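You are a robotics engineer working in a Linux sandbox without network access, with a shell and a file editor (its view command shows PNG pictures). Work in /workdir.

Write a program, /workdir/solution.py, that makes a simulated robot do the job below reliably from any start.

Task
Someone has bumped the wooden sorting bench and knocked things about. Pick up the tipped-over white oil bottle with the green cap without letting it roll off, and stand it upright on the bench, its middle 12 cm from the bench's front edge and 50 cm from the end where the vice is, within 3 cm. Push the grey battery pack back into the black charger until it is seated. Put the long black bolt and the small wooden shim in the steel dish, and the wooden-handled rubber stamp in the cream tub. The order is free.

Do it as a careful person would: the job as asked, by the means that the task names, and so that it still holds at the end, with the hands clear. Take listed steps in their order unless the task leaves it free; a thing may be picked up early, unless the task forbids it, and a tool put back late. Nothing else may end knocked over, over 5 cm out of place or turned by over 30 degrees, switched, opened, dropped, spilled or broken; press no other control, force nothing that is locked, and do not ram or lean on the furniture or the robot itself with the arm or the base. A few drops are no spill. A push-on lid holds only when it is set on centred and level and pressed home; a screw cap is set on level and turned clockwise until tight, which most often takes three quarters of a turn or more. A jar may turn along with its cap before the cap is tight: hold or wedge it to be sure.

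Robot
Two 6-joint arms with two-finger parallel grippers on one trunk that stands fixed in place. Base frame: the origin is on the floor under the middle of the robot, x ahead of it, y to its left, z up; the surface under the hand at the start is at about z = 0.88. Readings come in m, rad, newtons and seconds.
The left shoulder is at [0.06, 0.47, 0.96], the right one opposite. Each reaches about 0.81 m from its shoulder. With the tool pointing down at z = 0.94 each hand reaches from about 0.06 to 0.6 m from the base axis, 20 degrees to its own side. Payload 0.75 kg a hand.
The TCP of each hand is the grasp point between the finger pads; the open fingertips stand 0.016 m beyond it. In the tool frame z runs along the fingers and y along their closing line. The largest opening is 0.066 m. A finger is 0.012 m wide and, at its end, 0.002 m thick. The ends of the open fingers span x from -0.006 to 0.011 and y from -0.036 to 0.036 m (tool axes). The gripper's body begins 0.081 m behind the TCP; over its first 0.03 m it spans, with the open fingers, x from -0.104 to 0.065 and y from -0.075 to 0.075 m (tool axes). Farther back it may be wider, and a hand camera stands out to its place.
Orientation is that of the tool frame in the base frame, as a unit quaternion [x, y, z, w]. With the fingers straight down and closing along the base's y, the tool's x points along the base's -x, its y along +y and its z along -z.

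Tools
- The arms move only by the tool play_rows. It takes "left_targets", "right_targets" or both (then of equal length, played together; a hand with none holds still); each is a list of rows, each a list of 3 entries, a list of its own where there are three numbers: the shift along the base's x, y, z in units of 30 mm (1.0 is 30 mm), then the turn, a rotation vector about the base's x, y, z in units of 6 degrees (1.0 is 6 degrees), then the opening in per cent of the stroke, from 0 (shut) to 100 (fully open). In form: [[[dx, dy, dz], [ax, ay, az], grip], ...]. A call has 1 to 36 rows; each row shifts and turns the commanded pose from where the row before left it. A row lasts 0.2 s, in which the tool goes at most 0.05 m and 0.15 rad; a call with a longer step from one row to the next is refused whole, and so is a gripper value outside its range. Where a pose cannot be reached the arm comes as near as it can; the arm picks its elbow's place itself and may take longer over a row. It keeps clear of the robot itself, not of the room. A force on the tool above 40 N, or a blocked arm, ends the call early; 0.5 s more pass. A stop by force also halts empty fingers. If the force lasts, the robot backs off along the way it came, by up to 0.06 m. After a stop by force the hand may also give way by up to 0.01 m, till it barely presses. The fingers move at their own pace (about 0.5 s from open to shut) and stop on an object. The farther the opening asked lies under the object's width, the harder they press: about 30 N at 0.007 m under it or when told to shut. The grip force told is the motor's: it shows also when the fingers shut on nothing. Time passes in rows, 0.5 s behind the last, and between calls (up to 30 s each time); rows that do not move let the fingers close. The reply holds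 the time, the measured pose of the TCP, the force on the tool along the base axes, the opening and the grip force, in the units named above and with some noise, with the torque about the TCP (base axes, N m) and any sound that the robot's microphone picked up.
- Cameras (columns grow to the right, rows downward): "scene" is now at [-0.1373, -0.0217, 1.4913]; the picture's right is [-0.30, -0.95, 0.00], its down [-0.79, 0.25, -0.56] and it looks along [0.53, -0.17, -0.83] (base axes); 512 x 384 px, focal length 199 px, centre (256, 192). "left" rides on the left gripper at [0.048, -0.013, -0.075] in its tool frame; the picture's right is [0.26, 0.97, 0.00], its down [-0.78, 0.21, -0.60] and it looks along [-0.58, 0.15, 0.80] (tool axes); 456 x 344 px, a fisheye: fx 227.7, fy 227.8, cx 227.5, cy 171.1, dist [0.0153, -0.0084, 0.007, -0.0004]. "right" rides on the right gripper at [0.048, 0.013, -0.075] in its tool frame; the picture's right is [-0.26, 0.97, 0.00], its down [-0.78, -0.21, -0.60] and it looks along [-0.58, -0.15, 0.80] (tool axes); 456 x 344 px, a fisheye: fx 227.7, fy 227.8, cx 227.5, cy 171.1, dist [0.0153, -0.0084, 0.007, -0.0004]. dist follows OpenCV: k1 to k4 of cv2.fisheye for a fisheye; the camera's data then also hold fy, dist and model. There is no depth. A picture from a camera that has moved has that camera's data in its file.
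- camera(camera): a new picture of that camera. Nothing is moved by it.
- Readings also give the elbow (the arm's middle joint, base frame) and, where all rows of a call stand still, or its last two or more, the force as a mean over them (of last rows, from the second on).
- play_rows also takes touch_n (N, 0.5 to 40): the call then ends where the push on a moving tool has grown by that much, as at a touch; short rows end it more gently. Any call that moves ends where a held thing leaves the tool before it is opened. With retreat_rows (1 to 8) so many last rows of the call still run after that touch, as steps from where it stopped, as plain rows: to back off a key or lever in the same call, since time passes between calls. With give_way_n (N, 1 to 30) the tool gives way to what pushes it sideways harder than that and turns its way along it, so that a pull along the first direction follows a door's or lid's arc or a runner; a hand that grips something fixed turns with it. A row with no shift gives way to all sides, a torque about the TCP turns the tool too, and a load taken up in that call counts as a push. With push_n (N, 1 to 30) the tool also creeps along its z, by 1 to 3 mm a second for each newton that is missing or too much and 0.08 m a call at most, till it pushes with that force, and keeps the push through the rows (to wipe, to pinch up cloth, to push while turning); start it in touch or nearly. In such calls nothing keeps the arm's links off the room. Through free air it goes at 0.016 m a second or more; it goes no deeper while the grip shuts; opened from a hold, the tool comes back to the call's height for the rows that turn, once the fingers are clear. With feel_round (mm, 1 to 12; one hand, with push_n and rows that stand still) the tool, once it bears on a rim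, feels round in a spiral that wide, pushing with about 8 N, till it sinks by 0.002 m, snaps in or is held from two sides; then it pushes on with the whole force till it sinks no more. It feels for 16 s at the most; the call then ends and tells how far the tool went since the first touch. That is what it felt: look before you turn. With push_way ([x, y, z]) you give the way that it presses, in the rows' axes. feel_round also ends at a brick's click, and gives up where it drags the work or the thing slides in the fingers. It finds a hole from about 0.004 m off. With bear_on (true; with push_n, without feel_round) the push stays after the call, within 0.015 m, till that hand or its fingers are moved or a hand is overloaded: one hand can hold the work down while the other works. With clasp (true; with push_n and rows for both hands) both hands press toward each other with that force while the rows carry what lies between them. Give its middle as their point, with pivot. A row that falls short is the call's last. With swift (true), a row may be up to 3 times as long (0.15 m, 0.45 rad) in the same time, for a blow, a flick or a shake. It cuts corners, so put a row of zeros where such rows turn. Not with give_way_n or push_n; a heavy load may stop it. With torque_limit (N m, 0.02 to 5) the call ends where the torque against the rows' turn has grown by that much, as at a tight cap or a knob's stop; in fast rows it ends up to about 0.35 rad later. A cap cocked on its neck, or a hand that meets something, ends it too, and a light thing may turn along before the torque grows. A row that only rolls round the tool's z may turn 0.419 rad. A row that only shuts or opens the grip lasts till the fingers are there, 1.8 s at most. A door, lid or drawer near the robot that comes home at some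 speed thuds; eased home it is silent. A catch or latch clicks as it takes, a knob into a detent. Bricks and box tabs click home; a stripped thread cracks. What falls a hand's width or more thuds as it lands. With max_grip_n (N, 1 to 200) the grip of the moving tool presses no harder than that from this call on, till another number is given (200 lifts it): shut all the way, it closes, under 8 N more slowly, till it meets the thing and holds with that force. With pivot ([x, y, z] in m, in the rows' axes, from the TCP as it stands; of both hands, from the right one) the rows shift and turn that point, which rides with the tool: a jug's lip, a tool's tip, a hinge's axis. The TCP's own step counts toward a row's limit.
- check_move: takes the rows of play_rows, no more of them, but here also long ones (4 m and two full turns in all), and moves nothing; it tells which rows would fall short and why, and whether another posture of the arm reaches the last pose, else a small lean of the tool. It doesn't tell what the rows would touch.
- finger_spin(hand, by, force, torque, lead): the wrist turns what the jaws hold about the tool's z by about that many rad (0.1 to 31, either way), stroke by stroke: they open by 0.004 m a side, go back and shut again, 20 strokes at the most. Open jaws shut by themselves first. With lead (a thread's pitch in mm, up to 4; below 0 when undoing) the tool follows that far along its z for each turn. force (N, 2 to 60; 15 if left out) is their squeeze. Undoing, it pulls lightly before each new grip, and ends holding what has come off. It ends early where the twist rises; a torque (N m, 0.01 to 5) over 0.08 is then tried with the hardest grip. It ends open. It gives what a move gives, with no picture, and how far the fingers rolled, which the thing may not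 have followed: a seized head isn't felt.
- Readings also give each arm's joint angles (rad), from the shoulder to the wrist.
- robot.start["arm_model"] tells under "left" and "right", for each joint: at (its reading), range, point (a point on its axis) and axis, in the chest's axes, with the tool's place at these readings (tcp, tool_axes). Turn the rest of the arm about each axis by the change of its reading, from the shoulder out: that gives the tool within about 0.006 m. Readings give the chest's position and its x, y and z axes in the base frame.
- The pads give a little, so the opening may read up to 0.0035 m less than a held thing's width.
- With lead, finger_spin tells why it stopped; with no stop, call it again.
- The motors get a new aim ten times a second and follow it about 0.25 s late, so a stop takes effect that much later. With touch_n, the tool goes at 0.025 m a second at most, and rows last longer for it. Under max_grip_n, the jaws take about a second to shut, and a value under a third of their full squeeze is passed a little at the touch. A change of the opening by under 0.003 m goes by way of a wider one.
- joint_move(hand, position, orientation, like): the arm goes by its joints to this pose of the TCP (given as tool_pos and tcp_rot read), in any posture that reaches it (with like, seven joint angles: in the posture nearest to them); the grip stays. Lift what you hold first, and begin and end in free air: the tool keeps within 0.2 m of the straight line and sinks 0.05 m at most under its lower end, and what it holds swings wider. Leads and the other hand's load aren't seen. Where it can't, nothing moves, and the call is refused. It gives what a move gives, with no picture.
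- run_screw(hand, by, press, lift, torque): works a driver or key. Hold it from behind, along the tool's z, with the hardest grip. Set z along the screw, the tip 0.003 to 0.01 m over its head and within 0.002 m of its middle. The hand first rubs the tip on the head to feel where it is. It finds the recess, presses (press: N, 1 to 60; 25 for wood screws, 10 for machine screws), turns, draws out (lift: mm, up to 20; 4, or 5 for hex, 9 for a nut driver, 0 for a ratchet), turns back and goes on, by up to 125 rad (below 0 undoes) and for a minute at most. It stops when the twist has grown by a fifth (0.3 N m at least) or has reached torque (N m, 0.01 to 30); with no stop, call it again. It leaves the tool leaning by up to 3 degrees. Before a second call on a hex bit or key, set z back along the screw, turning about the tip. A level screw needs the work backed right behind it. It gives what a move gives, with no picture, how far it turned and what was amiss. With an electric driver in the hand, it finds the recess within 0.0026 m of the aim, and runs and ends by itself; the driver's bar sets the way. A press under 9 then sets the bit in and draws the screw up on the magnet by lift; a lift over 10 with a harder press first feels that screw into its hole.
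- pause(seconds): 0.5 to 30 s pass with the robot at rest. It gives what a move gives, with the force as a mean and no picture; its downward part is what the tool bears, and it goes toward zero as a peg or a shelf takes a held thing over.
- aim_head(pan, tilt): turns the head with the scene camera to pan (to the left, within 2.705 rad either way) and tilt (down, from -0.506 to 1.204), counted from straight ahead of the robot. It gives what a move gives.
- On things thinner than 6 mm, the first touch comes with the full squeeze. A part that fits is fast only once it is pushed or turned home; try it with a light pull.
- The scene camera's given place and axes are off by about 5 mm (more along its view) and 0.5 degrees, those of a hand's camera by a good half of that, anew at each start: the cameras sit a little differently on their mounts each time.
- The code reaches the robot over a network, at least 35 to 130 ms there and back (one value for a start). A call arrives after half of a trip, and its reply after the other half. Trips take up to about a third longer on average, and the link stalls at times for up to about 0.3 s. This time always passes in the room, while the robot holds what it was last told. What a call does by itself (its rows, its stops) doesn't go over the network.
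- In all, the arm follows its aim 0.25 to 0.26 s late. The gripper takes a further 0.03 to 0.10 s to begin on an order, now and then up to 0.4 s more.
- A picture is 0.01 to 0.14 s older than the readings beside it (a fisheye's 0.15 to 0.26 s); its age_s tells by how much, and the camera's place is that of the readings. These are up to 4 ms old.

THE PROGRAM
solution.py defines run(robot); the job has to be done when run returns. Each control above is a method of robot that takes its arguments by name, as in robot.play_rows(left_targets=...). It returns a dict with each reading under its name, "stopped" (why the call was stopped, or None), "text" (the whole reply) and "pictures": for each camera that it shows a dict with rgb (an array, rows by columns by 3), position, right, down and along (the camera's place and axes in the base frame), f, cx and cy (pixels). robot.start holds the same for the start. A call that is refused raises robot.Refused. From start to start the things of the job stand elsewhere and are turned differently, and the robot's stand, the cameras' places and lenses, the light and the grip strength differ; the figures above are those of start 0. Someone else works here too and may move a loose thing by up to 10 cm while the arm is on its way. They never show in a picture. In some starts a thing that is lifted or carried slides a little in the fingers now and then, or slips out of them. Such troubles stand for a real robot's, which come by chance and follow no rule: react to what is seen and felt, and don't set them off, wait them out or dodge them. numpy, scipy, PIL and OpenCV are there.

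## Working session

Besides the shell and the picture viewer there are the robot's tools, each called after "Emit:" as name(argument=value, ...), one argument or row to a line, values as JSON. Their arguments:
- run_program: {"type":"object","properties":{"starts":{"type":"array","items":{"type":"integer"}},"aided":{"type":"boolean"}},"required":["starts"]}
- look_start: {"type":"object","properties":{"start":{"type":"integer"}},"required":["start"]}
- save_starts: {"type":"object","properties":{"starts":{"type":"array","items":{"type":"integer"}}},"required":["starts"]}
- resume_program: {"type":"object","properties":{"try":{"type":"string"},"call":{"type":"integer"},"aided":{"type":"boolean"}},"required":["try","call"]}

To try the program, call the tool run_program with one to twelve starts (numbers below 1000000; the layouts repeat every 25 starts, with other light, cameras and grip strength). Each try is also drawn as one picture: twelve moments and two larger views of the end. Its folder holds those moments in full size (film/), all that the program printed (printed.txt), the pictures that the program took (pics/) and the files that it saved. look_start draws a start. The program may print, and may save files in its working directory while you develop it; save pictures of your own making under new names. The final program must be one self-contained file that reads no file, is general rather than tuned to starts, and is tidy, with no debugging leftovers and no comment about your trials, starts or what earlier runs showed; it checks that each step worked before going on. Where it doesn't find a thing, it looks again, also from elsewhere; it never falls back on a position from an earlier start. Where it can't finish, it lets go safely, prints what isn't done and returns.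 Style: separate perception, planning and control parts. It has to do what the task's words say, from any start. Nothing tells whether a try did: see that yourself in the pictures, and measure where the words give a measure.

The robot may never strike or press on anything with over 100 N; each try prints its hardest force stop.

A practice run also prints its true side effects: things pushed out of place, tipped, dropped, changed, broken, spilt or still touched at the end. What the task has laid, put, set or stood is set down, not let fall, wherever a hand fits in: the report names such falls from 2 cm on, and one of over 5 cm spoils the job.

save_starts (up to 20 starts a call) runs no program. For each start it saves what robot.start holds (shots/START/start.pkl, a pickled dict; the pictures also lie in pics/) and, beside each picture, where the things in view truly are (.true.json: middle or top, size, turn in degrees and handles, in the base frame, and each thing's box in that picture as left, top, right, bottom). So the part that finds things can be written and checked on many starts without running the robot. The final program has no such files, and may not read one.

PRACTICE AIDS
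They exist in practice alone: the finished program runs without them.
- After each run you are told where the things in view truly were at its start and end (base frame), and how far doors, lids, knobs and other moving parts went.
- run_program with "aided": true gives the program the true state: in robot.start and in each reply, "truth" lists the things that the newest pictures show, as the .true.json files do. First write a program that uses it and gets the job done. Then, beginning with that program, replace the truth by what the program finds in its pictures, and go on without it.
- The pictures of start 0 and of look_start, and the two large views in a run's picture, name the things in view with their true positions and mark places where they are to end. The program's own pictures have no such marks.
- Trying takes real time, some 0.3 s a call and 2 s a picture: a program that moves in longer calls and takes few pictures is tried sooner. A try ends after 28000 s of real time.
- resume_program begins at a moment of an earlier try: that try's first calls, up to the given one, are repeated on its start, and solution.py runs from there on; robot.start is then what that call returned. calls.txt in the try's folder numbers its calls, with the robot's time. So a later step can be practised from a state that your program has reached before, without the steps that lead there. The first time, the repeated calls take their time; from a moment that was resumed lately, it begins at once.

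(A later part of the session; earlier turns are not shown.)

```bash
cd /workdir; cat src/p3b_fit.py src/p3c_track.py
```

```text
# ======================================================================================
# Perception: finding the things
# ======================================================================================


def unhidden(points, eye, bodies):
    """Which points the eye sees past the given (shape, pose) bodies."""
    ways, far, seen = unit(eye - points), length(eye - points), np.ones(len(points), bool)
    for shape, place in bodies:
        middle, radius = apply(place, shape.middle), length(shape.half)
        along = ((middle - points) * ways).sum(-1)
        near = np.flatnonzero(seen & (length(points + np.clip(along, 0, far)[:, None] * ways - middle) < radius))
        if len(near):
            steps = along[near, None] + np.arange(-radius, radius, max(2.5 * MM, radius / 30))
            sight = points[near, None] + steps[..., None] * ways[near, None]
            between = (steps > 2 * MM) & (steps < far[near, None])
            seen[near] = ~(between & (shape.distance(apply(inverse(place), sight)) < -0.4 * MM)).any(1)
    return seen


def shown(view, points, bodies):
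    visible = (sample(view.clear, view.project(points)) > 0) & (points[:, Z] > BENCH_Z - 2 * MM)
    visible[visible] = unhidden(points[visible], view.position, bodies)
    return visible


@dataclass
class Outline:
    """Pieces of a model's edges in one view: where, which way across them, and the materials before and behind."""
    points: np.ndarray
    across: np.ndarray
    pixels: np.ndarray
    materials: np.ndarray

    @classmethod
    def of(cls, model, place, view, others):
        sight = unit(apply(inverse(place), view.position) - model.edge_points)
        facing = np.einsum('eij,ej->ei', model.edge_normals, sight)
        rim = (facing[:, 0] > 0) != (facing[:, 1] > 0)
        pick = np.flatnonzero(rim | (model.edge_marked & (facing.min(1) > 0.2)))
        rim, sight, facing, materials = rim[pick], sight[pick], facing[pick], model.edge_materials[pick]
        across = np.cross(model.edge_ways[pick], sight)
        outward = np.where(rim[:, None], model.edge_normals[pick].sum(1),
                           np.diff(model.edge_inward[pick], axis=1)[:, 0])
        across *= np.sign((across * outward).sum(-1))[:, None]
        materials[rim, 0], materials[rim, 1] = materials[rim, facing[rim].argmax(1)], OTHER
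        points = apply(place, model.edge_points[pick])
        pixels = length(across) / length(points - view.position) * view.focal[0]
        keep = shown(view, points, [(model, place)] + others) & (pixels > 0.2)
        return cls(points[keep], unit(across[keep]) @ place[:3, :3].T, np.minimum(pixels[keep], 5), materials[keep])

    def measure(self, view, reach):
        """How far across each piece the picture's edge lies, how marked it is (0 to 1), and a pixel's size."""
        pixel = length(self.points - view.position) / view.focal[0]
        half = int(np.clip(reach / pixel.mean(), 2, 24)) + 4
        steps = np.arange(-half, half + 1)
        spots = view.project(self.points[:, None] + (steps * pixel[:, None])[..., None] * self.across[:, None])
        rgb = sample(view.levelled, spots)
        contrast = length(rgb[:, 2:] - rgb[:, :-2])[:, 2:-2]
        sharp = contrast / (contrast + 10 + 0.08 * length(rgb[:, 3:-3]))
        likeness = view.likeness(spots[:, :, None], self.materials[:, None])
        change = likeness[..., 0] - likeness[..., 1]
        before, behind = change[:, :-6] + change[:, 1:-5], change[:, 5:-1] + change[:, 6:]
        same = (self.materials[:, :1] == self.materials[:, 1:]) | (self.materials[:, :1] == OTHER)
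        fitting = np.where(same, 0.4, 0.2 * likeness[:, 1:-5, 0] + 0.8 * np.clip((before - behind) / 2, 0, 1))
        clear = sample(view.clear, spots) > 0
        crest = (contrast[:, 1:-1] >= contrast[:, :-2]) & (contrast[:, 1:-1] > contrast[:, 2:])
        marked = (sharp * (0.05 + fitting) * clear[:, :-6] * clear[:, 6:])[:, 1:-1] * crest
        best = np.argmax(marked * np.exp(-0.5 * (steps[4:-4] / (half - 3)) ** 2), 1)
        rows = np.arange(len(best))
        fine = np.clip(peak(contrast[rows, best + np.arange(3)[:, None]]), -0.5, 0.5)
        return (steps[4:-4][best] + fine) * pixel, marked[rows, best], pixel


def refine(model, place, views, others, stiffness, reaches):
    """Move a model onto its edges in the views. stiffness (6 x 6) ties its middle and axes to the given pose."""
    centred = pose(p=model.middle)
    first = place = place @ centred
    for reach in reaches:
        slopes, misses, spreads, weights = [], [], [], []
        for view in views:
            outline = Outline.of(model, place @ inverse(centred), view, others)
            if len(outline.points) > 3:
                miss, marked, pixel = outline.measure(view, reach)
                weight = np.minimum(marked / 0.35, 1) ** 2 * outline.pixels
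                slopes.append(np.c_[outline.across, np.cross(outline.points - place[:3, 3], outline.across)])
                misses.append(miss), spreads.append(0.5 * pixel + 0.25 * MM)
                weights.append(weight * min(0.1, 25 / outline.pixels.sum()))
        if not slopes:
            break
        slope, miss, spread, weight = map(np.concatenate, (slopes, misses, spreads, weights))
        step, offset = np.zeros(6), difference(place, first)
        for tolerance in np.linspace(reach / 2, reach / 8, 4):
            trust = weight / spread ** 2 / (1 + ((miss - slope @ step) / np.maximum(tolerance, spread)) ** 2) ** 2
            step = np.linalg.solve((slope.T * trust) @ slope + stiffness, (slope.T * trust) @ miss - stiffness @ offset)
        place = nudged(place, step)
    return place @ inverse(centred)


def visible_faces(model, place, view, others, most=250):
    """Points, materials and sizes in pixels of the model's faces that the view shows, and their share of its front."""
    sight = apply(inverse(place), view.position) - model.face_points
    size = model.face_areas * (model.face_normals * sight).sum(-1) / length(sight) ** 3 * view.focal[0] ** 2
    pick = np.flatnonzero((size > 0) & (model.face_materials != OTHER))
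    stride = len(pick) // most + 1
    pick = pick[::stride]
    points = apply(place, model.face_points[pick])
    front = unhidden(points, view.position, [(model, place)])
    keep = front & shown(view, points, others)
    size = size[pick] * stride
    return points[keep], model.face_materials[pick[keep]], size[keep], size[keep].sum() / (size[front].sum() + 1e-9)


def sight_value(model, place, view, others):
    """How much a view tells about a thing at this place: about 1 for the whole of it from 0.2 m."""
    far = length(apply(place, model.middle) - view.position)
    return visible_faces(model, place, view, others, 60)[3] ** 1.5 * min(1.5, (0.2 / far) ** 1.5)


def entirety(model, place, views, others):
    """How plainly the views show both ends of a thing, and show a rod ending there: 0 to 1."""
    axis = np.argmax(model.half * (np.abs(place[Z, :3]) < 0.7))
    upper = model.face_points[(model.face_normals @ place[Z, :3] > 0.3) & (model.face_areas > 1e-6)]
    order, count = np.argsort(upper[:, axis]), max(len(upper) // 5, 1)
    ends = apply(place, upper[np.r_[order[:count], order[-count:]]])
    seen = np.any([shown(view, ends, others) for view in views], 0).reshape(2, -1).mean(1).min()
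    runs_on = np.zeros(2)
    if model.slender and not model.symmetry:
        reach = np.outer([1, -1], model.half[axis] + np.array([4, 6, 8]) * MM).reshape(-1, 1)
        beyond = apply(place, model.middle + reach * np.eye(3)[axis])
        sights = np.array([shown(view, beyond, others + [(model, place)]) / length(beyond - view.position) ** 2
                           for view in views])
        alike = np.array([view.likeness(view.project(beyond), model.face_materials[0]) for view in views])
        runs_on = (((alike * sights).sum(0) + 0.3) / (sights.sum(0) + 1)).reshape(2, -1).mean(1)
    return min(seen / 0.6, 1) * np.clip(1.05 - 1.5 * runs_on, 0, 1).prod()


def resemblance(model, place, view):
    """How many pixels have the colours that a thing would give them at this place, less those that have not."""
    points, materials, size, _ = visible_faces(model, place, view, [], 80)
    return (view.likeness(view.project(points), materials) - 0.35) @ size


def agreement(model, place, views, others):
    """How well the views bear out a thing at this place, by its colours and its edges on every side: about 0 to 1.

    Marks that show where they should count extra, since they tell which way round a plain box lies.
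    """
    colours, sides, marks = np.zeros((2, OTHER)), np.zeros((2, 6)), np.zeros(2)
    for view in views:
        points, materials, size, share = visible_faces(model, place, view, others)
        outline = Outline.of(model, place, view, others)
        if share < 0.1 or len(outline.points) < 4:
            continue
        pixels = view.project(points)
        likeness = view.likeness(pixels, materials)
        colours += [np.bincount(materials, part, OTHER) for part in (likeness * size, size)]
        for mark in model.marks:
            weights = size * (materials == mark.materials[-1])
            marks += [(likeness - view.likeness(pixels, mark.materials[0])) @ weights, weights.sum()]
        miss, marked, pixel = outline.measure(view, 2 * MM)
        support = np.clip(marked / 0.24 - 0.35, 0, 1) * np.exp(-0.5 * (miss / (pixel + 0.7 * MM)) ** 2)
        side = np.argmax(outline.across @ np.c_[place[:3, :3], -place[:3, :3]], 1)
        sides += [np.bincount(side, part, 6) for part in (support * outline.pixels, outline.pixels)]
    if not colours[1].any():
        return 0.0
    colour, edges = (np.exp(np.average(np.log((found + 0.1 * sought + 1e-9) / (1.1 * sought + 1e-9)),
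                                       weights=sought ** 0.5))
                     for found, sought in (colours, sides))
    return float(np.sqrt(colour) * edges * (1 + 0.3 * marks[0] / (marks[1] + 200)))


class Search:
    """Proposes poses for things from the colours that the views agree on, in cells above a part of the bench."""

    CELL, LEVELS = 4 * MM, np.array([4, 11, 19, 28, 38, 50, 64, 85, 112]) * MM
    BORDER = 0.09

    def __init__(self, views, bench, low, high):
        self.bench = bench
        self.x, self.y = (np.arange(a - self.BORDER, b + self.BORDER, self.CELL) for a, b in zip(low, high))
        cells = apply(bench, self._cells(self.x, self.y)).astype(np.float32)
        self.colours, self.weights = [], []
        for view in views:
            pixels = view.project(cells)
            self.colours.append(view.colours(pixels))
            self.weights.append(sample(view.clear, pixels) / np.float32(0.02 + ((cells - view.position) ** 2).sum(-1)))
        self.total = sum(self.weights) + 2

    def _cells(self, x, y):
        return np.stack(np.broadcast_arrays(x[:, None], y, self.LEVELS[:, None, None]), -1)

    def _template(self, model, place):
        """Weights for the cells round a thing: positive in it, negative in a shell about it."""
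        side = np.arange(-22, 23) * self.CELL
        points = apply(inverse(place), self._cells(side, side))
        distance = model.distance(points)
        if model.hollow:
            rim = np.abs(points[..., Z] - 2 * model.half[Z] + 4 * MM) < 7 * MM
            distance = np.where(rim, (points @ model.walls[:, :3].T + model.walls[:, 3]).max(-1), FAR)
        inside, shell = distance < 0.7 * MM, (distance > 4 * MM) & (distance < 14 * MM)
        return inside / max(inside.sum(), 1) - 0.8 * shell / shell.sum()

    def seeds(self, model, count, free, rests):
        """The likeliest poses of a model that lies in one of the given ways, among those that free accepts."""
        table = PALETTE.table[[BLENDS.get(m, [m])[0] for m in set(model.face_materials)]].max(0) / np.float32(255)
        volume = sum(table[colours] * weights for colours, weights in zip(self.colours, self.weights)) / self.total
        shape = [cv2.getOptimalDFTSize(n) for n in volume.shape[1:]]
        spectrum = fft.rfft2(np.float32(volume ** 2), shape)
        first = round(self.BORDER / self.CELL)
        found = []
        for rest in rests:
            upright = abs(rest[Z, Z]) > 0.99
            span = 2 * np.pi / (model.symmetry or np.inf) if upright else 2 * np.pi
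            for yaw in np.arange(0, span + 1e-9, min(np.pi / 9, 0.012 / model.half.max())):
                place = pose(turn(Z, yaw)) @ rest
                kernel = fft.rfft2(np.float32(self._template(model, place)), shape)
                score = np.roll(fft.irfft2((spectrum * kernel.conj()).sum(0), shape), 22, (0, 1))
                score = score[first:len(self.x) - first, first:len(self.y) - first]
                for i, j in np.argwhere((score == cv2.dilate(score, np.ones((11, 11)))) & (score > 0.5 * score.max())):
                    found.append((score[i, j], self.bench @ shifted(place, [self.x[first + i], self.y[first + j], 0])))
        seeds = []
        for score, place in sorted(found, key=lambda pair: -pair[0]):
            if all(model.apart(place, seed) > 0.4 * model.half.max() for seed in seeds) and free(place):
                seeds.append(place)
                if len(seeds) == count:
                    break
        return seeds


def best_views(model, place, views, others, count):
    values = np.array([sight_value(model, place, view, others) for view in views])
    return [views[i] for i in np.argsort(-values)[:count] if values[i] > 0.02]


def fitted(model, seeds, views, others, stiffness, credit=None, reaches=(12, 8, 5, 3, 2)):
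    """The best pose that the seeds lead to, as (agreement, pose); credit weighs a pose from 0 to 1."""
    results = [(0.0, None)]
    for seed in seeds:
        chosen = best_views(model, seed, views, others, 7)
        place = refine(model, seed, chosen, others, stiffness, np.array(reaches) * MM)
        weight = credit(place) if credit else 1
        if weight:
            results.append((weight * agreement(model, place, chosen, others), place))
    return max(results, key=lambda result: result[0])


def settled(model, place, floor):
    """The poses on a floor into which a slender thing may settle from a place."""
    def heading(T):
        return np.arctan2(*T[[Y, X], np.argmax(model.half)])

    below = [*apply(place, model.middle)[:2], floor]
    return [pose(turn(Z, heading(place) - heading(rest)), below) @ rest for rest in model.rests]


def leaning(model):
    """The ways in which a thing may stand on the bench and lean against something."""
    return [model.resting(turn(axis, angle) @ rest[:3, :3])
            for rest in model.rests for axis in (X, Y) for angle in (-0.45, 0.45)
            if model.symmetry or abs(rest[axis, Z]) < 0.5]


def lookalikes(model, place):
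    """Poses that a fit could have mistaken for this one: slid a little, turned round, or lying on another side."""
    longest = place[:3, np.argmax(model.half * (np.abs(place[Z, :3]) < 0.7))]
    ways = [longest, -longest]
    if np.ptp(model.half[:2]) < 0.01:
        ways += [np.cross(UP, longest), np.cross(longest, UP)]
    poses = [shifted(place, 0.018 * way * [1, 1, 0]) for way in ways]
    below = [*apply(place, model.middle)[:2], BENCH_Z + model.footing(place)]
    for rest in model.rests:
        heading = np.arctan2(*(place[:3, :3] @ rest[:3, :3].T)[[Y, X], X])
        turned = pose(turn(Z, heading + np.arange(4) * np.pi / 2), below) @ rest
        poses += [other for other in turned
                  if np.abs(model.distance(apply(inverse(place) @ other, model.hull))).max() < 0.015]
    distinct = [place]
    for other in poses:
        if all(model.apart(other, known) > 0.01 for known in distinct):
            distinct.append(other)
    return distinct[1:]


def identified(model, seeds, views, others, stiffness, credit=None):
    """As fitted, but also tried against the poses that look like the best one."""
    best = fitted(model, seeds, views, others, stiffness, credit)
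    for _ in range(3):
        rival = fitted(model, lookalikes(model, best[1]), views, others, stiffness, credit) if best[0] else best
        if rival[0] < best[0] + 0.005:
            break
        best = rival
    return best
def stiffness_of(*spreads):
    """For refine: how far a thing may be expected to lie from a pose, along x, y and z and about them."""
    return np.diag(1 / np.array(spreads) ** 2)


UNTURNED = stiffness_of(0.02, 0.02, 1e-4, 1e-3, 1e-3, 0.01)
LOOSE = stiffness_of(0.02, 0.02, 0.008, 0.25, 0.25, 0.4)
STEADY = stiffness_of(0.0005, 0.0004, 0.0005, 0.005, 0.005, 0.005)
SLIDING = stiffness_of(0.003, 0.0004, 0.003, 0.005, 0.005, 0.005)
SWINGING = stiffness_of(0.002, 0.0004, 0.002, 0.005, 0.1, 0.005)


def fit_held(held, view, others):
    """A held thing as a picture shows it if it has clearly slid or swung between the pads; otherwise as it was.

    It is marked as doubtful if the picture fits neither. Of a thin thing too little shows to tell a small slide.
    """
    model, tool = MODELS[held.name], view.tool
    axes, down = np.kron(np.eye(2), tool[:3, :3]), unit(-tool[Z, :3] * [1, 0, 1])

    def moved(slide, swing):
        return tool @ pose(turn(Y, swing), Gripper.PAD + slide) @ shifted(held.place, -Gripper.PAD)

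    def pinched(place):
        return model.distance(apply(inverse(place) @ tool, Gripper.BETWEEN)).min() < 0

    def fit(seed, stiffness):
        score, place = fitted(model, [seed], [view], others, axes @ stiffness @ axes.T, pinched, (5, 3, 2, 1.5))
        if place is None:
            return -1.0, 0.0, None
        move = difference(inverse(tool) @ place @ inverse(held.place), np.eye(4))
        doubt = 6 * length(move[:3]) + (0.3 if model.slender else 1.0) * length(move[3:])
        return score - doubt - 0.03 * (stiffness is not STEADY), score, place

    fits = [fit(tool @ held.place, STEADY)]
    if held.width > 8 * MM or fits[0][1] < Tracker.SURE:
        fits += [fit(moved(slide * down, 0), SLIDING) for slide in (0, 0.005, 0.01, 0.016)]
        fits += [fit(moved(slide * down, swing), SWINGING) for slide in (0, 0.008) for swing in (-0.25, 0, 0.25)]
    best = max(fits, key=lambda found: found[0])
    if best[1] < Tracker.LIKELY:
        seeds = [moved(slide, swing) for slide in disc(0.044, 0.008)[:, [X, Z, Y]] if slide[Z] >= 0
                 for swing in np.arange(-1.5, 1.6, 0.25)]
        seeds = sorted(filter(pinched, seeds), key=lambda seed: -resemblance(model, seed, view))
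        fits += [fit(seed, SWINGING) for seed in seeds[:20]]
        best = max((found for found in fits if found[1] > Tracker.SURE), key=lambda found: found[1], default=best)
    _, score, place = best
    if score > Tracker.LIKELY and model.apart(place, tool @ held.place) > 2.5 * MM:
        held = replace(held, place=inverse(tool) @ place)
    return replace(held, doubtful=score < Tracker.LIKELY)


class Tracker:
    """Keeps the world's poses in step with the pictures, and notes what has gone missing.

    A thing that lies in another one is stowed: it is taken to move with its holder.
    """

    CERTAIN, SURE, LIKELY, DOUBTFUL = 0.55, 0.42, 0.34, 0.25
    WHOLE_BENCH = (0.0, -0.95), (0.48, -0.15)
    SHELVES = (0.0, 0.017, 0.047)  # heights at which a thing may lie: on the bench, the dish or the scale, the charger

    def __init__(self, world):
        self.world = world
        self.stowed, self.last_seen, self.false_alarms = {}, {}, Counter()

    def note(self, name, place):
        world = self.world
        self.forget(name)
        world.poses[name] = self.last_seen[name] = place
        for other, (holder, relative) in self.stowed.items():
            if holder == name:
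                world.poses[other] = place @ relative
        holder = world.holder(name, place)
        if holder:
            self.stowed[name] = holder, inverse(world.poses[holder]) @ place

    def forget(self, name):
        for table in (self.world.poses, self.world.lost, self.stowed):
            table.pop(name, None)

    def lose(self, name, middle):
        self.forget(name)
        self.world.lost[name] = middle

    def join(self, whole, base, part):
        """From now on, take two things as one."""
        place = self.world.poses[base]
        self.forget(base), self.forget(part)
        self.note(whole, place)

    def _search(self, views, around=None, reach=0.15):
        bench = self.world.bench
        low, high = self.WHOLE_BENCH if around is None else apply(inverse(bench), around)[:2] + [[-reach], [reach]]
        return Search(views, bench, *np.clip([low, high], [[0, -1.1], [0.05, -1.05]], [[0.47, -0.05], [0.52, 0]]))

    def search(self, views, around=None):
        """Seek the missing things, the large ones first: round a point, or on the whole bench."""
        search = self._search(views, around)
        for name in sorted(self.world.lost, key=lambda name: -MODELS[name].half.prod()):
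            model, former = MODELS[name], self.last_seen.get(name)
            best = self._find(name, search, views, model.rests, False)
            for rests in [shifted(np.array(model.rests), height * UP) for height in self.SHELVES] + [leaning(model)]:
                if best[0] < self.CERTAIN and former is not None:
                    score, place = self._find(name, search, views, rests, True)
                    best = (score, place) if score > best[0] + 0.02 else best
            if best[0] > self.SURE:
                self.false_alarms[name] += former is not None and model.apart(best[1], former) < 6 * MM
                self.note(name, best[1])

    def _find(self, name, search, views, rests, propped):
        """The best (agreement, pose) of a thing that lies free, or else propped on or against another one.

        In the open it has to show as a whole: a piece of a cord or of a dark frame looks like a bolt.
        """
        model, world, others = MODELS[name], self.world, self.world.bodies()

        def possible(place):
            room, holder = world.distance(apply(place, model.points)), world.holder(name, place)
            borne = model.footing(place) > FLOORS[holder] - 7 * MM if holder else not propped or room.min() < 5 * MM
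            return borne and (room < (-MM if propped else 3 * MM)).mean() < 0.25

        def credit(place):
            return possible(place) and (1 if world.holder(name, place) else entirety(model, place, views, others))

        seeds = search.seeds(model, 8, possible, rests) + ([self.last_seen[name]] if name in self.last_seen else [])
        best = (0.0, None) if propped else identified(model, seeds, views, others, model.unrest, credit)
        if best[0] < self.SURE:
            best = identified(model, seeds, views, others, LOOSE, credit)
        return best

    def confirm(self, name, views):
        """Refit a thing to views from several sides; if they, or the last of them, don't bear it out, it is missing."""
        model, others, known = MODELS[name], self.world.bodies([name]), self.world.poses[name]
        if name in self.stowed:
            holder = self.stowed[name][0]
            floor = BENCH_Z + FLOORS[holder]
            starts = [known] + (settled(model, known, floor) if model.slender else [])
            seeds = [shifted(start, step) for start in starts for step in disc(0.012, 0.012)]
            seeds += self._search(views, self.world.middle(holder), 0.06).seeds(
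                model, 6, lambda place: self.world.holder(name, place) == holder,
                shifted(np.array(model.rests), FLOORS[holder] * UP))
            score, place = identified(model, seeds, views, others, LOOSE,
                                      lambda place: apply(place, model.hull)[:, Z].min() > floor - 6 * MM)
        else:
            score, place = identified(model, [known], views, others, model.unrest)
        if score > (self.LIKELY if name in self.stowed else self.SURE) and not self._absent(name, place, views[-1]):
            self.note(name, place)
        else:
            self.lose(name, self.world.middle(name))

    def watch(self, view, focus=None):
        """Refit the thing in focus to one view, and any other that it shows out of place."""
        for name in [name for name in self.world.poses if name not in self.stowed or name == focus]:
            model, others, known = MODELS[name], self.world.bodies([name]), self.world.poses[name]
            absent = self._absent(name, known, view)
            if name == focus or absent:
                (score, place), (freer_score, freer) = (
                    fitted(model, [known], [view], others, stiffness, reaches=(8, 5, 3, 2, 1.5))
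                    for stiffness in (UNTURNED, model.unrest))
                if freer_score > max(score + 0.13, self.CERTAIN):
                    self.note(name, freer)
                elif score > self.SURE:
                    self.note(name, place)
                elif absent and (name == focus or max(score, freer_score) < self.DOUBTFUL):
                    self.lose(name, self.world.middle(name))

    def _absent(self, name, place, view):
        """Whether a view that should show a thing well does not; each false alarm makes this slower to say so."""
        model, others = MODELS[name], self.world.bodies([name])
        steep = unit(view.position - apply(place, model.middle))[Z] > 0.35
        return steep and sight_value(model, place, view, others) > 0.3 and \
            agreement(model, place, [view], others) < self.DOUBTFUL * 0.6 ** self.false_alarms[name]
```

```bash
cd /workdir; cat src/p4a_paths.py src/p4b_grasps.py
```

```text
# ======================================================================================
# Planning
# ======================================================================================

EASY_REACH, LONGEST_REACH = 0.58, 0.603


def raised(kin, q, heights, way=UP):
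    """The postures with the tool lifted by the given heights, and drawn in where the arm would have to stretch."""
    reach = np.maximum(length(kin.links(q + kin.error[:6])[1]), EASY_REACH)
    return kin.joints(shifted(kin.tool(q), np.asarray(heights)[..., None] * way), reach)


def route(world, kin, start, end, gap, load=None, floor=0.0, margin=0.02):
    """A path that rises, crosses just high enough to keep the margin, and sinks; and its least free space."""
    count = int(np.clip(np.abs(end - start).max() / 0.05, 3, 48))
    line, heights = np.linspace(start, end, count), np.r_[np.arange(0, 0.1, 0.0125), np.arange(0.1, 0.27, 0.025)]
    need, best = np.zeros(count), np.full(count, -1.0)
    for height in heights:
        tight = np.flatnonzero(best < margin)
        if len(tight):
            q = raised(kin, line[tight], height)
            room = np.where(kin.freedom(q) > -0.08, world.room(kin, np.nan_to_num(q), gap, load, floor, 3), -1)
            better = room > best[tight] + 0.001
            need[tight[better]], best[tight[better]] = height, room[better]
    need = np.maximum(need, np.maximum(np.r_[need[1:], 0], np.r_[0, need[:-1]]))
    need = np.minimum(np.maximum.accumulate(need), np.maximum.accumulate(need[::-1])[::-1])
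    path = np.vstack([raised(kin, start, np.linspace(0, need[0], 5)[1:-1]), raised(kin, line, need),
                      raised(kin, end, np.linspace(need[-1], 0, 5)[1:-1]), end])
    if np.isnan(path).any() or kin.freedom(path).min() < min(-0.08, kin.freedom(start)):
        return line, -1.0
    return path, world.room(kin, path[3:-4], gap, load, floor).min()


def seen_share(world, arm, q, points, without):
    """For each posture, the share of the points that the hand's camera would show."""
    eyes, clear = arm.kin.camera(q), clear_pixels(arm.lens, arm.kin.lens(), arm.gap, arm.load)
    inside = sample(clear, arm.lens.pixels(apply(inverse(eyes), points))) > 0
    ways = unit(eyes[:, None, :3, 3] - points)
    sight = points[:, None] + ways[:, :, None] * np.arange(0.01, 0.14, 0.012)[:, None]
    return (inside & (world.distance(sight, without, 0.0).min(-1) > 0)).mean(1)


def lookouts(world, arm, points, name, count, floor, rng):
    """Postures from which the hand's camera sees the points of a thing well, each from another side."""
    kin, middle = arm.kin, points.mean(0)
    nearest = 0.11 + 0.8 * length(points - middle).max()
    heading, tilt, roll, ahead, far = rng.uniform([-1.3, -0.4, -0.5, 0.05, nearest],
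                                                  [1.3, 0.9, 0.5, 0.45, nearest + 0.17], (2500, 5)).T
    R = attitude(kin.bearing(middle) + heading, tilt, roll)
    sight = far[:, None] * unit(np.c_[-ahead, 0.15 * ahead * kin.sign, np.ones(len(far))])
    q = kin.joints(pose(R, middle - (R @ (kin.lens()[:3, 3] + sight)[..., None])[..., 0]))
    q = q[(kin.ease(q) > 0.05) & (q[:, 2] > 0.8)]
    q = q[kin.tool(q)[:, Z, 3] > BENCH_Z + floor + 0.03][:300]
    q = q[world.room(kin, q, arm.gap, arm.load, floor, 3) > 0.022] if len(q) else q
    if not len(q):
        return []
    eyes = kin.camera(q)[:, :3, 3] - middle
    value = seen_share(world, arm, q, points, [name]) ** 2 / length(eyes) * np.minimum(1, unit(eyes)[:, Z] / 0.7)
    chosen = [arm.q]
    for _ in range(count):
        best = np.argmax(value * np.exp(-0.1 * np.abs(q - chosen[-1]).max(1)))
        chosen.append(q[best])
        value = value * (1 - 0.9 * np.exp(-(length(unit(eyes) - unit(eyes[best])) / 0.5) ** 2))
    return chosen[1:]


def survey_postures(world, arm, count, rng):
    """Postures high over one arm's half of the bench that show it and its edges, and that calibrate the arm."""
    kin, bench = arm.kin, world.bench
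    first, last = (-0.62, -0.05) if kin.side == 'left' else (-0.95, -0.35)
    spots = apply(bench, rng.uniform([-0.02, first, 0.18], [0.28, last, 0.25], (1500, 3)))
    heading, tilt, roll = rng.uniform([-1.3, -0.6, -0.25], [1.3, 0.6, 0.25], (len(spots), 3)).T
    q = kin.joints(pose(attitude(kin.bearing(spots) + heading, tilt, roll), spots))
    q = q[(kin.ease(q) > 0.08) & (q[:, 2] > 0.75)][:400]
    q = q[world.room(kin, q, MAX_GAP, floor=0.12, stride=3) > 0.025]
    eyes = kin.camera(q)
    clear = clear_pixels(arm.lens, kin.lens(), MAX_GAP)

    def quality(x, y, z=0.0):
        local = apply(inverse(eyes), apply(bench, np.stack(np.broadcast_arrays(x, y, z), -1)))
        far = length(local)
        return sample(clear, arm.lens.pixels(local)) * np.minimum(1, (0.3 / far) ** 2) * (far < 0.55)

    inside = apply(inverse(bench), eyes[:, :3, 3])
    along, across = np.arange(first, min(last, -0.24), 0.04), np.arange(0.2, 0.44, 0.03)
    top = quality(*grid(np.arange(0.02, 0.48, 0.04), np.arange(first - 0.06, min(last + 0.1, -0.12), 0.04)), 0.02)
    front = np.minimum(quality(-0.03, along), quality(0.06, along)) * (inside[:, [X]] > 0.07)
    end = np.minimum(quality(across, -0.04), quality(across, 0.05)) * (inside[:, [Y]] < -0.04)
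    seen = np.c_[top, front, end]
    worth = np.concatenate([np.full(part.shape[1], share / part.shape[1])
                            for part, share in ((top, 1.0), (front, 0.15), (end, 0.15))])
    slopes = np.stack([difference(kin.camera(q, kin.error + 1e-3 * e), eyes) for e in np.diag(kin.ERROR_SPREAD)], -1)
    slopes = slopes / 1e-3 / Calibration.PLAY[:, None]
    gains = np.swapaxes(slopes, 1, 2) @ slopes
    known, novel, chosen = np.eye(18), np.ones(len(q)), []
    for _ in range(count):
        learnt = np.linalg.slogdet(known + gains)[1] - np.linalg.slogdet(known)[1]
        best = np.argmax((seen @ worth + 0.02 * learnt) * novel)
        chosen.append(q[best])
        worth, known = worth * (1 - 0.45 * seen[best]), known + gains[best]
        novel[length(inside - inside[best]) < 0.05] *= 0.5
    return sorted(chosen, key=lambda posture: -kin.sign * posture[0])
OPEN_MARGIN, RELEASE_MARGIN = 22 * MM, 12 * MM
HOVER, MOST_LEAN = 0.06, 1.05
YAWS, TILTS = np.radians(np.arange(0, 360, 15)), np.radians(np.arange(-55, 56, 5))
LONGEST_FALL = 18 * MM
GOOD_PLAN, HARD_PLAN = 4.5, 10.0


@dataclass
class Pinch:
    """Where the pads may close on a thing, in mm, and what it costs.

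    points are in the thing's frame, the best one first. The fingers close along way, or any way across the thing's z
    if that is None, and that line may slope by lean. The fingertips stay at least tips above what it lies on.
    With sidelong, the hand's camera should see the held thing from the side rather than along its z.
    """
    points: list
    way: np.ndarray | None
    width: float
    lean: float = 0.75
    tips: float = 3.0
    sidelong: bool = False
    cost: float = 0.0


def across(degrees):
    return turn(Z, np.radians(degrees))[:, X]


PINCHES = {
    'bottle': [Pinch([(0, 0, z) for z in (54, 46, 62, 70)], None, 45.6, lean=0.27)],
    'stamp': [Pinch([(0, 0, 60)], None, 31, lean=0.4),
              Pinch([(x, 0, 10) for x in (0, -18, 18)], across(90), 27.4, lean=0.4, cost=4.0)],
    'shim': [Pinch([(x, 0, 9.8) for x in (0, -15, 15, -30, 30, -44, 44)], way, width)
             for way, width in ((across(90), 11.8), (UP, 19.6))],
    'bolt': [Pinch([(0, 0, z) for z in (24, 15, 33, 42)], None, 5.4, lean=0.14, tips=0.0)],
    'battery': [Pinch([(0, 0, 44)], across(angle), 37.2 + np.abs(across(angle)) @ [13.8, 8.6, 0], sidelong=True,
                      lean=0.27 if angle % 90 else 0.6, cost=4.0 if angle % 90 else 0.0)
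                for angle in range(0, 180, 30)],
    'charger': [Pinch([(x, y, 23.6) for y in (0, 14, -14)], UP, 47.5, lean=0.8) for x in (29, -29)],
    'loaded charger': [Pinch([(x, y, 23.6)], UP, 47.5, lean=0.8) for x in (29, -29) for y in (-20, -34, 53)]
                      + [Pinch([SEAT / MM + (0, 0, 44)], across(0), 51, lean=0.6)],
}


@dataclass
class Held:
    """A thing between the fingers: its pose in the tool frame and its width there."""
    name: str
    place: np.ndarray
    width: float
    doubtful: bool = False

    @property
    def points(self):
        return apply(self.place, MODELS[self.name].points)


@dataclass
class Goals:
    """Poses that a thing may be left in and their costs.

    It comes from rise away, from above or else along an axis given in its own frame, and ends over a floor.
    The last part of that way, entry long, has to be kept exactly. The fingers may lean by most_lean.
    """
    poses: np.ndarray
    costs: np.ndarray
    rise: float
    floor: float = 0.0
    axis: np.ndarray | None = None
    entry: float = 0.0
    most_lean: float = MOST_LEAN

    def among(self, indices):
        return replace(self, poses=self.poses[indices], costs=self.costs[indices])

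    def sparse(self, count):
        """About so many of the cheaper goals, and some of the others."""
        scatter = np.random.default_rng(0).exponential(1.0, len(self.costs))
        return self.among(np.union1d(np.argsort(self.costs + scatter)[:count], np.argsort(-scatter)[:count // 5]))

    def way(self, place):
        return UP if self.axis is None else place[..., :3, :3] @ self.axis

    def approach(self, world, kin, q, gap, held, place):
        """The cost of the last part of the way to one of the goals, at which the arm has the posture q."""
        return passage(world, kin, straight(kin, q, self.rise, self.way(place)), gap, held.points)


@dataclass
class RolledGoals(Goals):
    """Goals to which a thing is rolled from its start, in touch with the bench.

    Short of least_tilt it might balance on its edge, so from there the loosened fingers shove it on.
    """
    start: np.ndarray | None = None
    least_tilt: float = 0.0

    def tools(self, held, start, end):
        """The tool's poses through the roll and, last, at the end of the shove."""
        model, shares = MODELS[held.name], np.linspace(0, 1, 13)[:, None]
        centred = pose(p=model.middle)
        poses = nudged(start @ centred, shares * difference(end @ centred, start @ centred)) @ inverse(centred)
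        hulls = apply(poses, model.hull)
        low = hulls[..., Z].min(-1, keepdims=True)
        tools = shifted(poses, (low[0] + shares * (low[-1] - low[0]) - low) * UP) @ inverse(held.place)
        lever = apply(tools[-1], Gripper.PAD) - hulls[-1, np.argmin(hulls[-1, :, Z])]
        further = max(self.least_tilt - np.arccos(end[Z, Z]), 0) * unit(np.cross(UP, end[:3, Z]))
        return np.concatenate([tools, [shifted(tools[-1], np.cross(further, lever))]])

    def approach(self, world, kin, q, gap, held, place):
        return passage(world, kin, kin.joints(self.tools(held, self.start, place)), gap)


@dataclass
class Plan:
    """An arm, the hold that it takes, the pose that the thing is to get, and the fingers' opening on the way in."""
    cost: float
    kin: Kinematics
    held: Held
    goal: np.ndarray
    opening: float = MAX_GAP


def tightness(room):
    """The cost of having little free space."""
    return np.where(room > -2 * MM, (np.maximum(9 * MM - room, 0) / (3.5 * MM)) ** 2, np.inf)


def strain(kin, tools, most_lean=MOST_LEAN):
    """Postures for tool poses, and what each costs: for leaning, nearing a limit, stretching and twisting."""
    q = kin.joints(tools)
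    freedom, lean = kin.freedom(q), np.arccos(np.clip(-tools[..., Z, Z], -1, 1))
    cost = 0.8 * lean ** 2 + (np.maximum(0.15 - freedom, 0) / 0.12) ** 2 + (np.maximum(1 - q[..., 2], 0) / 0.27) ** 3
    cost += np.maximum(np.abs(q[..., 3]) - 1.6, 0) / 0.25
    return q, np.where((freedom > 0) & (lean < most_lean), cost, np.inf)


def straight(kin, q, rise=HOVER, way=UP):
    return raised(kin, q, np.array([0, 0.2, 0.45, 0.7, 1]) * rise, way)


def way_out(tool):
    """The way from which the fingers come to a grasp: from above, but square to the line that they close along."""
    return unit(UP - tool[:3, Y] * tool[Z, Y])


def passage(world, kin, path, gap, load=None):
    """The cost of the fingers' way to a path's first posture, and of their load's where it has less room than there."""
    if kin.freedom(path).min() < -0.04:
        return np.inf
    cost = tightness(world.room(kin, path, gap, floor=-FAR).min())
    if load is not None:
        room = np.minimum(world.distance(apply(kin.tool(path), load)).min(1), 5 * MM)
        cost += ((room[0] - room.min()) / (2.5 * MM)) ** 2 * (room[0] > 0)
    return cost


def grasps(name, place, pinch):
    """Tool poses for a pinch on a thing that lies at place, and what each costs for being off the best point."""
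    R, points = place[:3, :3], np.array(pinch.points) * MM
    ways = (R @ turn(Z, YAWS))[..., X] if pinch.way is None else R @ pinch.way * [[1], [-1]]
    ways = ways[np.abs(ways[:, Z]) < pinch.lean]
    i, j, tilt = grid(np.arange(len(ways)), np.arange(len(points)), TILTS)
    down = unit(ways[i] * ways[i, Z:] - UP)
    along = down * np.cos(tilt)[:, None] + np.cross(ways[i], down) * np.sin(tilt)[:, None]
    axes = np.stack([np.cross(ways[i], along), ways[i], along], -1)
    tools = pose(axes, apply(place, points[j]) - axes @ Gripper.PAD)
    floor = BENCH_Z + MODELS[name].footing(place) + pinch.tips * MM
    lift = np.maximum(floor - Gripper.lowest(tools, pinch.width * MM + OPEN_MARGIN), 0)
    costs = (length(points[j] - points[0]) / 0.045) ** 2 + 6 * ways[i, Z] ** 2 + (lift / 0.015) ** 2
    if pinch.sidelong:
        costs += 2.5 * np.clip((np.abs(axes @ Gripper.SIGHT @ R[:, Z]) - 0.7) / 0.15, 0, 1)
    return shifted(tools, lift[:, None] * UP), costs + pinch.cost


def endings(kin, holds, width, goals):
    """Postures and costs, without regard to obstacles, for each hold and each goal."""
    tools = goals.poses @ inverse(holds)[..., None, :, :]
    q, costs = strain(kin, tools, goals.most_lean)
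    if goals.entry:
        costs = np.maximum(costs, strain(kin, shifted(tools, goals.entry * goals.way(goals.poses)), goals.most_lean)[1])
    clear = Gripper.lowest(tools, width + RELEASE_MARGIN) > BENCH_Z + goals.floor - 2 * MM
    return q, np.where(clear, costs + goals.costs, np.inf)


def plan_release(world, kin, held, goals, bound=np.inf, near=None):
    """The cheapest way to leave a held thing at one of the goals, at a cost under the bound; near prefers a posture."""
    q, costs = endings(kin, held.place, held.width, goals)
    if near is not None:
        costs = costs + np.nan_to_num(np.minimum(6 * length(q - near), 1 + 0.1 * length(q - near)))
    order = np.argsort(costs)[:min(600, (costs < bound).sum())]
    gap, best = held.width + RELEASE_MARGIN, None
    for batch in np.array_split(order, len(order) // 60 + 1):
        if not len(batch) or costs[batch[0]] >= bound:
            break
        rough = costs[batch] + tightness(world.room(kin, q[batch], gap, floor=-FAR, stride=5))
        for i, least in sorted(zip(batch, rough), key=lambda pair: pair[1])[:8]:
            if least >= bound:
                break
            cost = costs[i] + goals.approach(world, kin, q[i], gap, held, goals.poses[i])
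            if cost < bound:
                best, bound = Plan(cost, kin, held, goals.poses[i]), cost - 0.1
    return best


def ending_costs(kin, holds, width, goals):
    """The costs of endings alone, for many holds."""
    return np.concatenate([endings(kin, part, width, goals)[1] for part in np.array_split(holds, len(holds) // 40 + 1)])


def reachable(kin, name, place, pinch):
    """Postures, costs and holds of the grasps that an arm reaches."""
    tools, costs = grasps(name, place, pinch)
    q, effort = strain(kin, tools)
    keep = np.isfinite(effort)
    return q[keep], (costs + effort)[keep], inverse(tools[keep]) @ place


def options(kin, name, place, goals):
    """Every (least cost, cost at the grasp, posture, hold) that the arm can reach at both ends, cheapest first."""
    found = []
    for pinch in PINCHES[name]:
        q, costs, holds = reachable(kin, name, place, pinch)
        ends = ending_costs(kin, holds, pinch.width * MM, goals.sparse(500)).min(1, initial=np.inf)
        found += [(costs[i] + ends[i], costs[i], q[i], Held(name, holds[i], pinch.width * MM))
                  for i in np.flatnonzero(np.isfinite(ends))]
    return sorted(found, key=lambda option: option[0])


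def plan_transfer(world, arms, name, goals, bound=np.inf):
    """The cheapest way for one of the arms to take a thing to one of the goals, or None."""
    best, emptied = None, world.changed(name, None)
    for kin in arms:
        tried = 0
        for least, cost, q, held in options(kin, name, world.poses[name], goals):
            if least >= bound or tried == 40:
                break
            openings = np.minimum(held.width + np.array([OPEN_MARGIN, RELEASE_MARGIN]), MAX_GAP)
            path = straight(kin, q, way=way_out(kin.tool(q)))
            tight, opening = min((passage(world, kin, path, gap), gap) for gap in openings)
            if least + tight < bound:
                tried += 1
                plan = plan_release(emptied, kin, held, goals, bound - cost - tight)
                if plan:
                    best = replace(plan, cost=plan.cost + cost + tight, opening=opening)
                    bound = best.cost - 0.1
    return best


def spots(world, name, rests, centres, costs, wanted, floor=0.0, drops=(0,), pitches=(0,)):
    """Goals for setting a thing down over any of the centres, in any turn, with the wanted room beside it.

    It may be let go from the given drops (mm), and with one end raised by the given pitches (degrees).
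    """
    model, found = MODELS[name], []
    i, yaw, drop = grid(np.arange(len(centres)), YAWS, np.array(drops) * MM)
    places = pose(turn(Z, yaw), np.c_[centres[i, :2], BENCH_Z + floor + drop])
    for rest, pitch in itertools.product(rests, np.radians(pitches)):
        pitched = model.resting(turn(np.argmin(np.abs(rest[:2, :3]) @ model.half), pitch) @ rest[:3, :3])
        fall = drop + (apply(pitched, model.middle) - apply(rest, model.middle))[Z]
        poses = (places @ pitched)[fall < LONGEST_FALL]
        room = world.clearance(poses, model.points, [name])
        cost = (costs[i] + fall / 0.008)[fall < LONGEST_FALL]
        found.append((poses[room > 0.5 * MM], (cost + 3 * np.maximum(1 - room / wanted, 0) ** 2)[room > 0.5 * MM]))
    return Goals(*map(np.concatenate, zip(*found)), 0.03, floor)


def goals_inside(world, name, container):
    model, vessel = MODELS[name], MODELS[container]
    radius = max(vessel.half[:2].min() - model.half.max() - 0.008, 0.005)
    offsets = disc(radius, max(radius / 3.2, 0.004))
    goals = spots(world, name, model.rests if model.slender else model.rests[:1], world.middle(container) + offsets,
                  0.3 * (length(offsets) / radius) ** 2, 0.004, FLOORS[container], (0, 4, 8, 12, 16),
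                  np.array([0, -1, 1, -2, 2]) * 0.4 / model.half.max() if model.slender else (0,))
    return replace(goals, rise=2 * vessel.half[Z] - FLOORS[container] + 0.022)


def goals_standing(world, name, point):
    offsets = disc(0.02, 0.005)
    return spots(world, name, MODELS[name].rests[:1], point + offsets, (length(offsets) / 0.008) ** 2, 0.012)


def goals_seated(world, charger):
    poses = world.poses[charger] @ pose(turn(Z, np.array([0, np.pi])), SEAT)
    return Goals(poses, np.zeros(2), SOCKET_DEPTH + 0.02, axis=UP, entry=SOCKET_DEPTH, most_lean=1.3)


def goals_leaning(world, name, place, rest, radius, most_turn, leans):
    """Goals from which the charger settles into a rest, near where it lay on its side.

    It leans on an edge of its base; leans gives the angles (degrees) and what each costs.
    """
    box, offsets = MODELS['charger'], disc(1.6 * radius, radius / 7)
    start, world = world.poses[name], world.changed(name, None)
    level = spots(world, 'charger', [rest], apply(place, box.middle) + offsets,
                  4 * (length(offsets) / radius) ** 2, 0.008)
    turned = np.arccos(np.clip(level.poses[:, :3, Y] @ place[:3, Y], -1, 1)) / most_turn
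    side = np.sign(place[Z, X])
    edge = pose(p=[-side * box.half[X], 0, 0])
    poses = level.poses[turned < 1, None] @ edge @ pose(turn(Y, -side * np.radians(list(leans)))) @ inverse(edge)
    costs = (level.costs + 4 * turned ** 2)[turned < 1, None] + list(leans.values())
    clear = world.clearance(poses, MODELS[name].points) > 3 * MM
    return RolledGoals(poses[clear], costs[clear], 0.0, most_lean=1.42, start=start)


def goals_righted(world, name):
    leans = {30: 0, 36: 0.3, 42: 0.6}
    return goals_leaning(world, name, world.poses[name], MODELS['charger'].rests[0], 0.06, 0.7, leans)


def goals_laid_back(world, name, place):
    rest = MODELS['charger'].resting(place[:3, :3])
    leans = {0: 0, -7: 0.2, -14: 0.4, -21: 0.7, -28: 1.1, -35: 1.6, -41: 2.6}
    return replace(goals_leaning(world, name, place, rest, 0.032, 0.4, leans), least_tilt=np.radians(73))


def goals_free(world, name, point, tilt_cost):
    """Goals on the open bench, cheaper near a point.

    Unless the thing is slender, lying costs tilt_cost more than standing, and more still for a bottle, which may roll.
    """
    centres = apply(world.bench, np.c_[(*grid(np.arange(0.08, 0.42, 0.035), np.arange(-0.8, -0.24, 0.04), [0.0]),)])
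    goals = spots(world, name, MODELS[name].rests, centres, length((centres - point)[:, :2]) / 0.2, 0.035)
    tilt_cost = 0 if MODELS[name].slender else tilt_cost + 2 * (name == 'bottle')
    return replace(goals, costs=goals.costs + tilt_cost * (1 - goals.poses[:, Z, Z]))


def costs_to(world, arms, name, stops, rng):
    """For each of the stops, about the least cost of bringing a thing there from where it lies."""
    least = np.full(len(stops.costs), np.inf)
    for kin, pinch in itertools.product(arms, PINCHES[name]):
        q, costs, holds = reachable(kin, name, world.poses[name], pinch)
        if len(q):
            costs = costs + tightness(world.room(kin, q, pinch.width * MM + RELEASE_MARGIN, floor=-FAR, stride=5))
            some = np.argsort(costs + rng.exponential(2.0, len(q)))[:80]
            ends = ending_costs(kin, holds[some], pinch.width * MM, stops)
            least = np.minimum(least, (costs[some, None] + ends).min(0))
    return least


def costs_from(arms, name, stops, goals, rng):
    """For each of the stops, about the least cost of taking a thing from there to one of the goals."""
    least = np.full(len(stops.costs), np.inf)
    for kin, pinch, rest in itertools.product(arms, PINCHES[name], MODELS[name].rests):
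        place, alike = shifted(rest, BENCH_Z * UP), length(stops.poses[:, Z, :3] - rest[Z, :3]) < 0.01
        tools, costs = grasps(name, place, pinch)
        some = np.argsort(costs + rng.exponential(2.0, len(costs)))[:300]
        holds = inverse(tools[some]) @ place
        costs = costs[some] + ending_costs(kin, holds, pinch.width * MM, goals.sparse(300)).min(1, initial=np.inf)
        some = np.argsort(costs + rng.exponential(1.0, len(costs)))[:min(60, np.isfinite(costs).sum())]
        efforts = strain(kin, stops.poses[alike] @ inverse(holds[some])[:, None])[1]
        least[alike] = np.minimum(least[alike], (costs[some, None] + efforts).min(0, initial=np.inf))
    return least


def plan_relay(world, arms, name, goals, bound, rng):
    """A transfer to a stop on the bench from which a second one reaches the goals; its cost is that of both.

    Where that is hard, the second one may lead to a further stop.
    """
    stops = goals_free(world, name, (world.middle(name) + goals.poses[0, :3, 3]) / 2, 0.7).sparse(2000)
    there, best = costs_to(world, arms, name, stops, rng), None
    for _ in range(2):
        onward = costs_from(arms, name, stops, goals, rng)
        for i in np.argsort(there + onward + rng.exponential(0.7, len(there)))[:12]:
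            first = there[i] + onward[i] < bound and plan_transfer(world, arms, name, stops.among([i]), bound)
            second = first and plan_transfer(world.changed(name, first.goal), arms, name, goals, bound - first.cost)
            if second:
                best = replace(first, cost=first.cost + second.cost)
                bound = best.cost - 0.3
        if bound < HARD_PLAN:
            break
        goals = replace(stops, costs=stops.costs + onward + 2).among(np.isfinite(onward))
    return best


def goals_near(world, name, place):
    """Goals at and close beside a resting pose."""
    offsets = disc(0.04, 0.02)
    rest = MODELS[name].resting(place[:3, :3])
    goals = spots(world, name, [rest], apply(place, MODELS[name].middle) + offsets, length(offsets) / 0.02, 0.03)
    return replace(goals, costs=goals.costs + 4 * length(difference(goals.poses, place)[:, 3:]))


def tight_only(world, plan):
    """Whether a plan's grasp has room enough, so that clearing other things away would not make it better."""
    tool = world.poses[plan.held.name] @ inverse(plan.held.place)
    path = straight(plan.kin, plan.kin.joints(tool), way=way_out(tool))
    return plan.cost < HARD_PLAN and passage(world, plan.kin, path, plan.opening) < 1
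```

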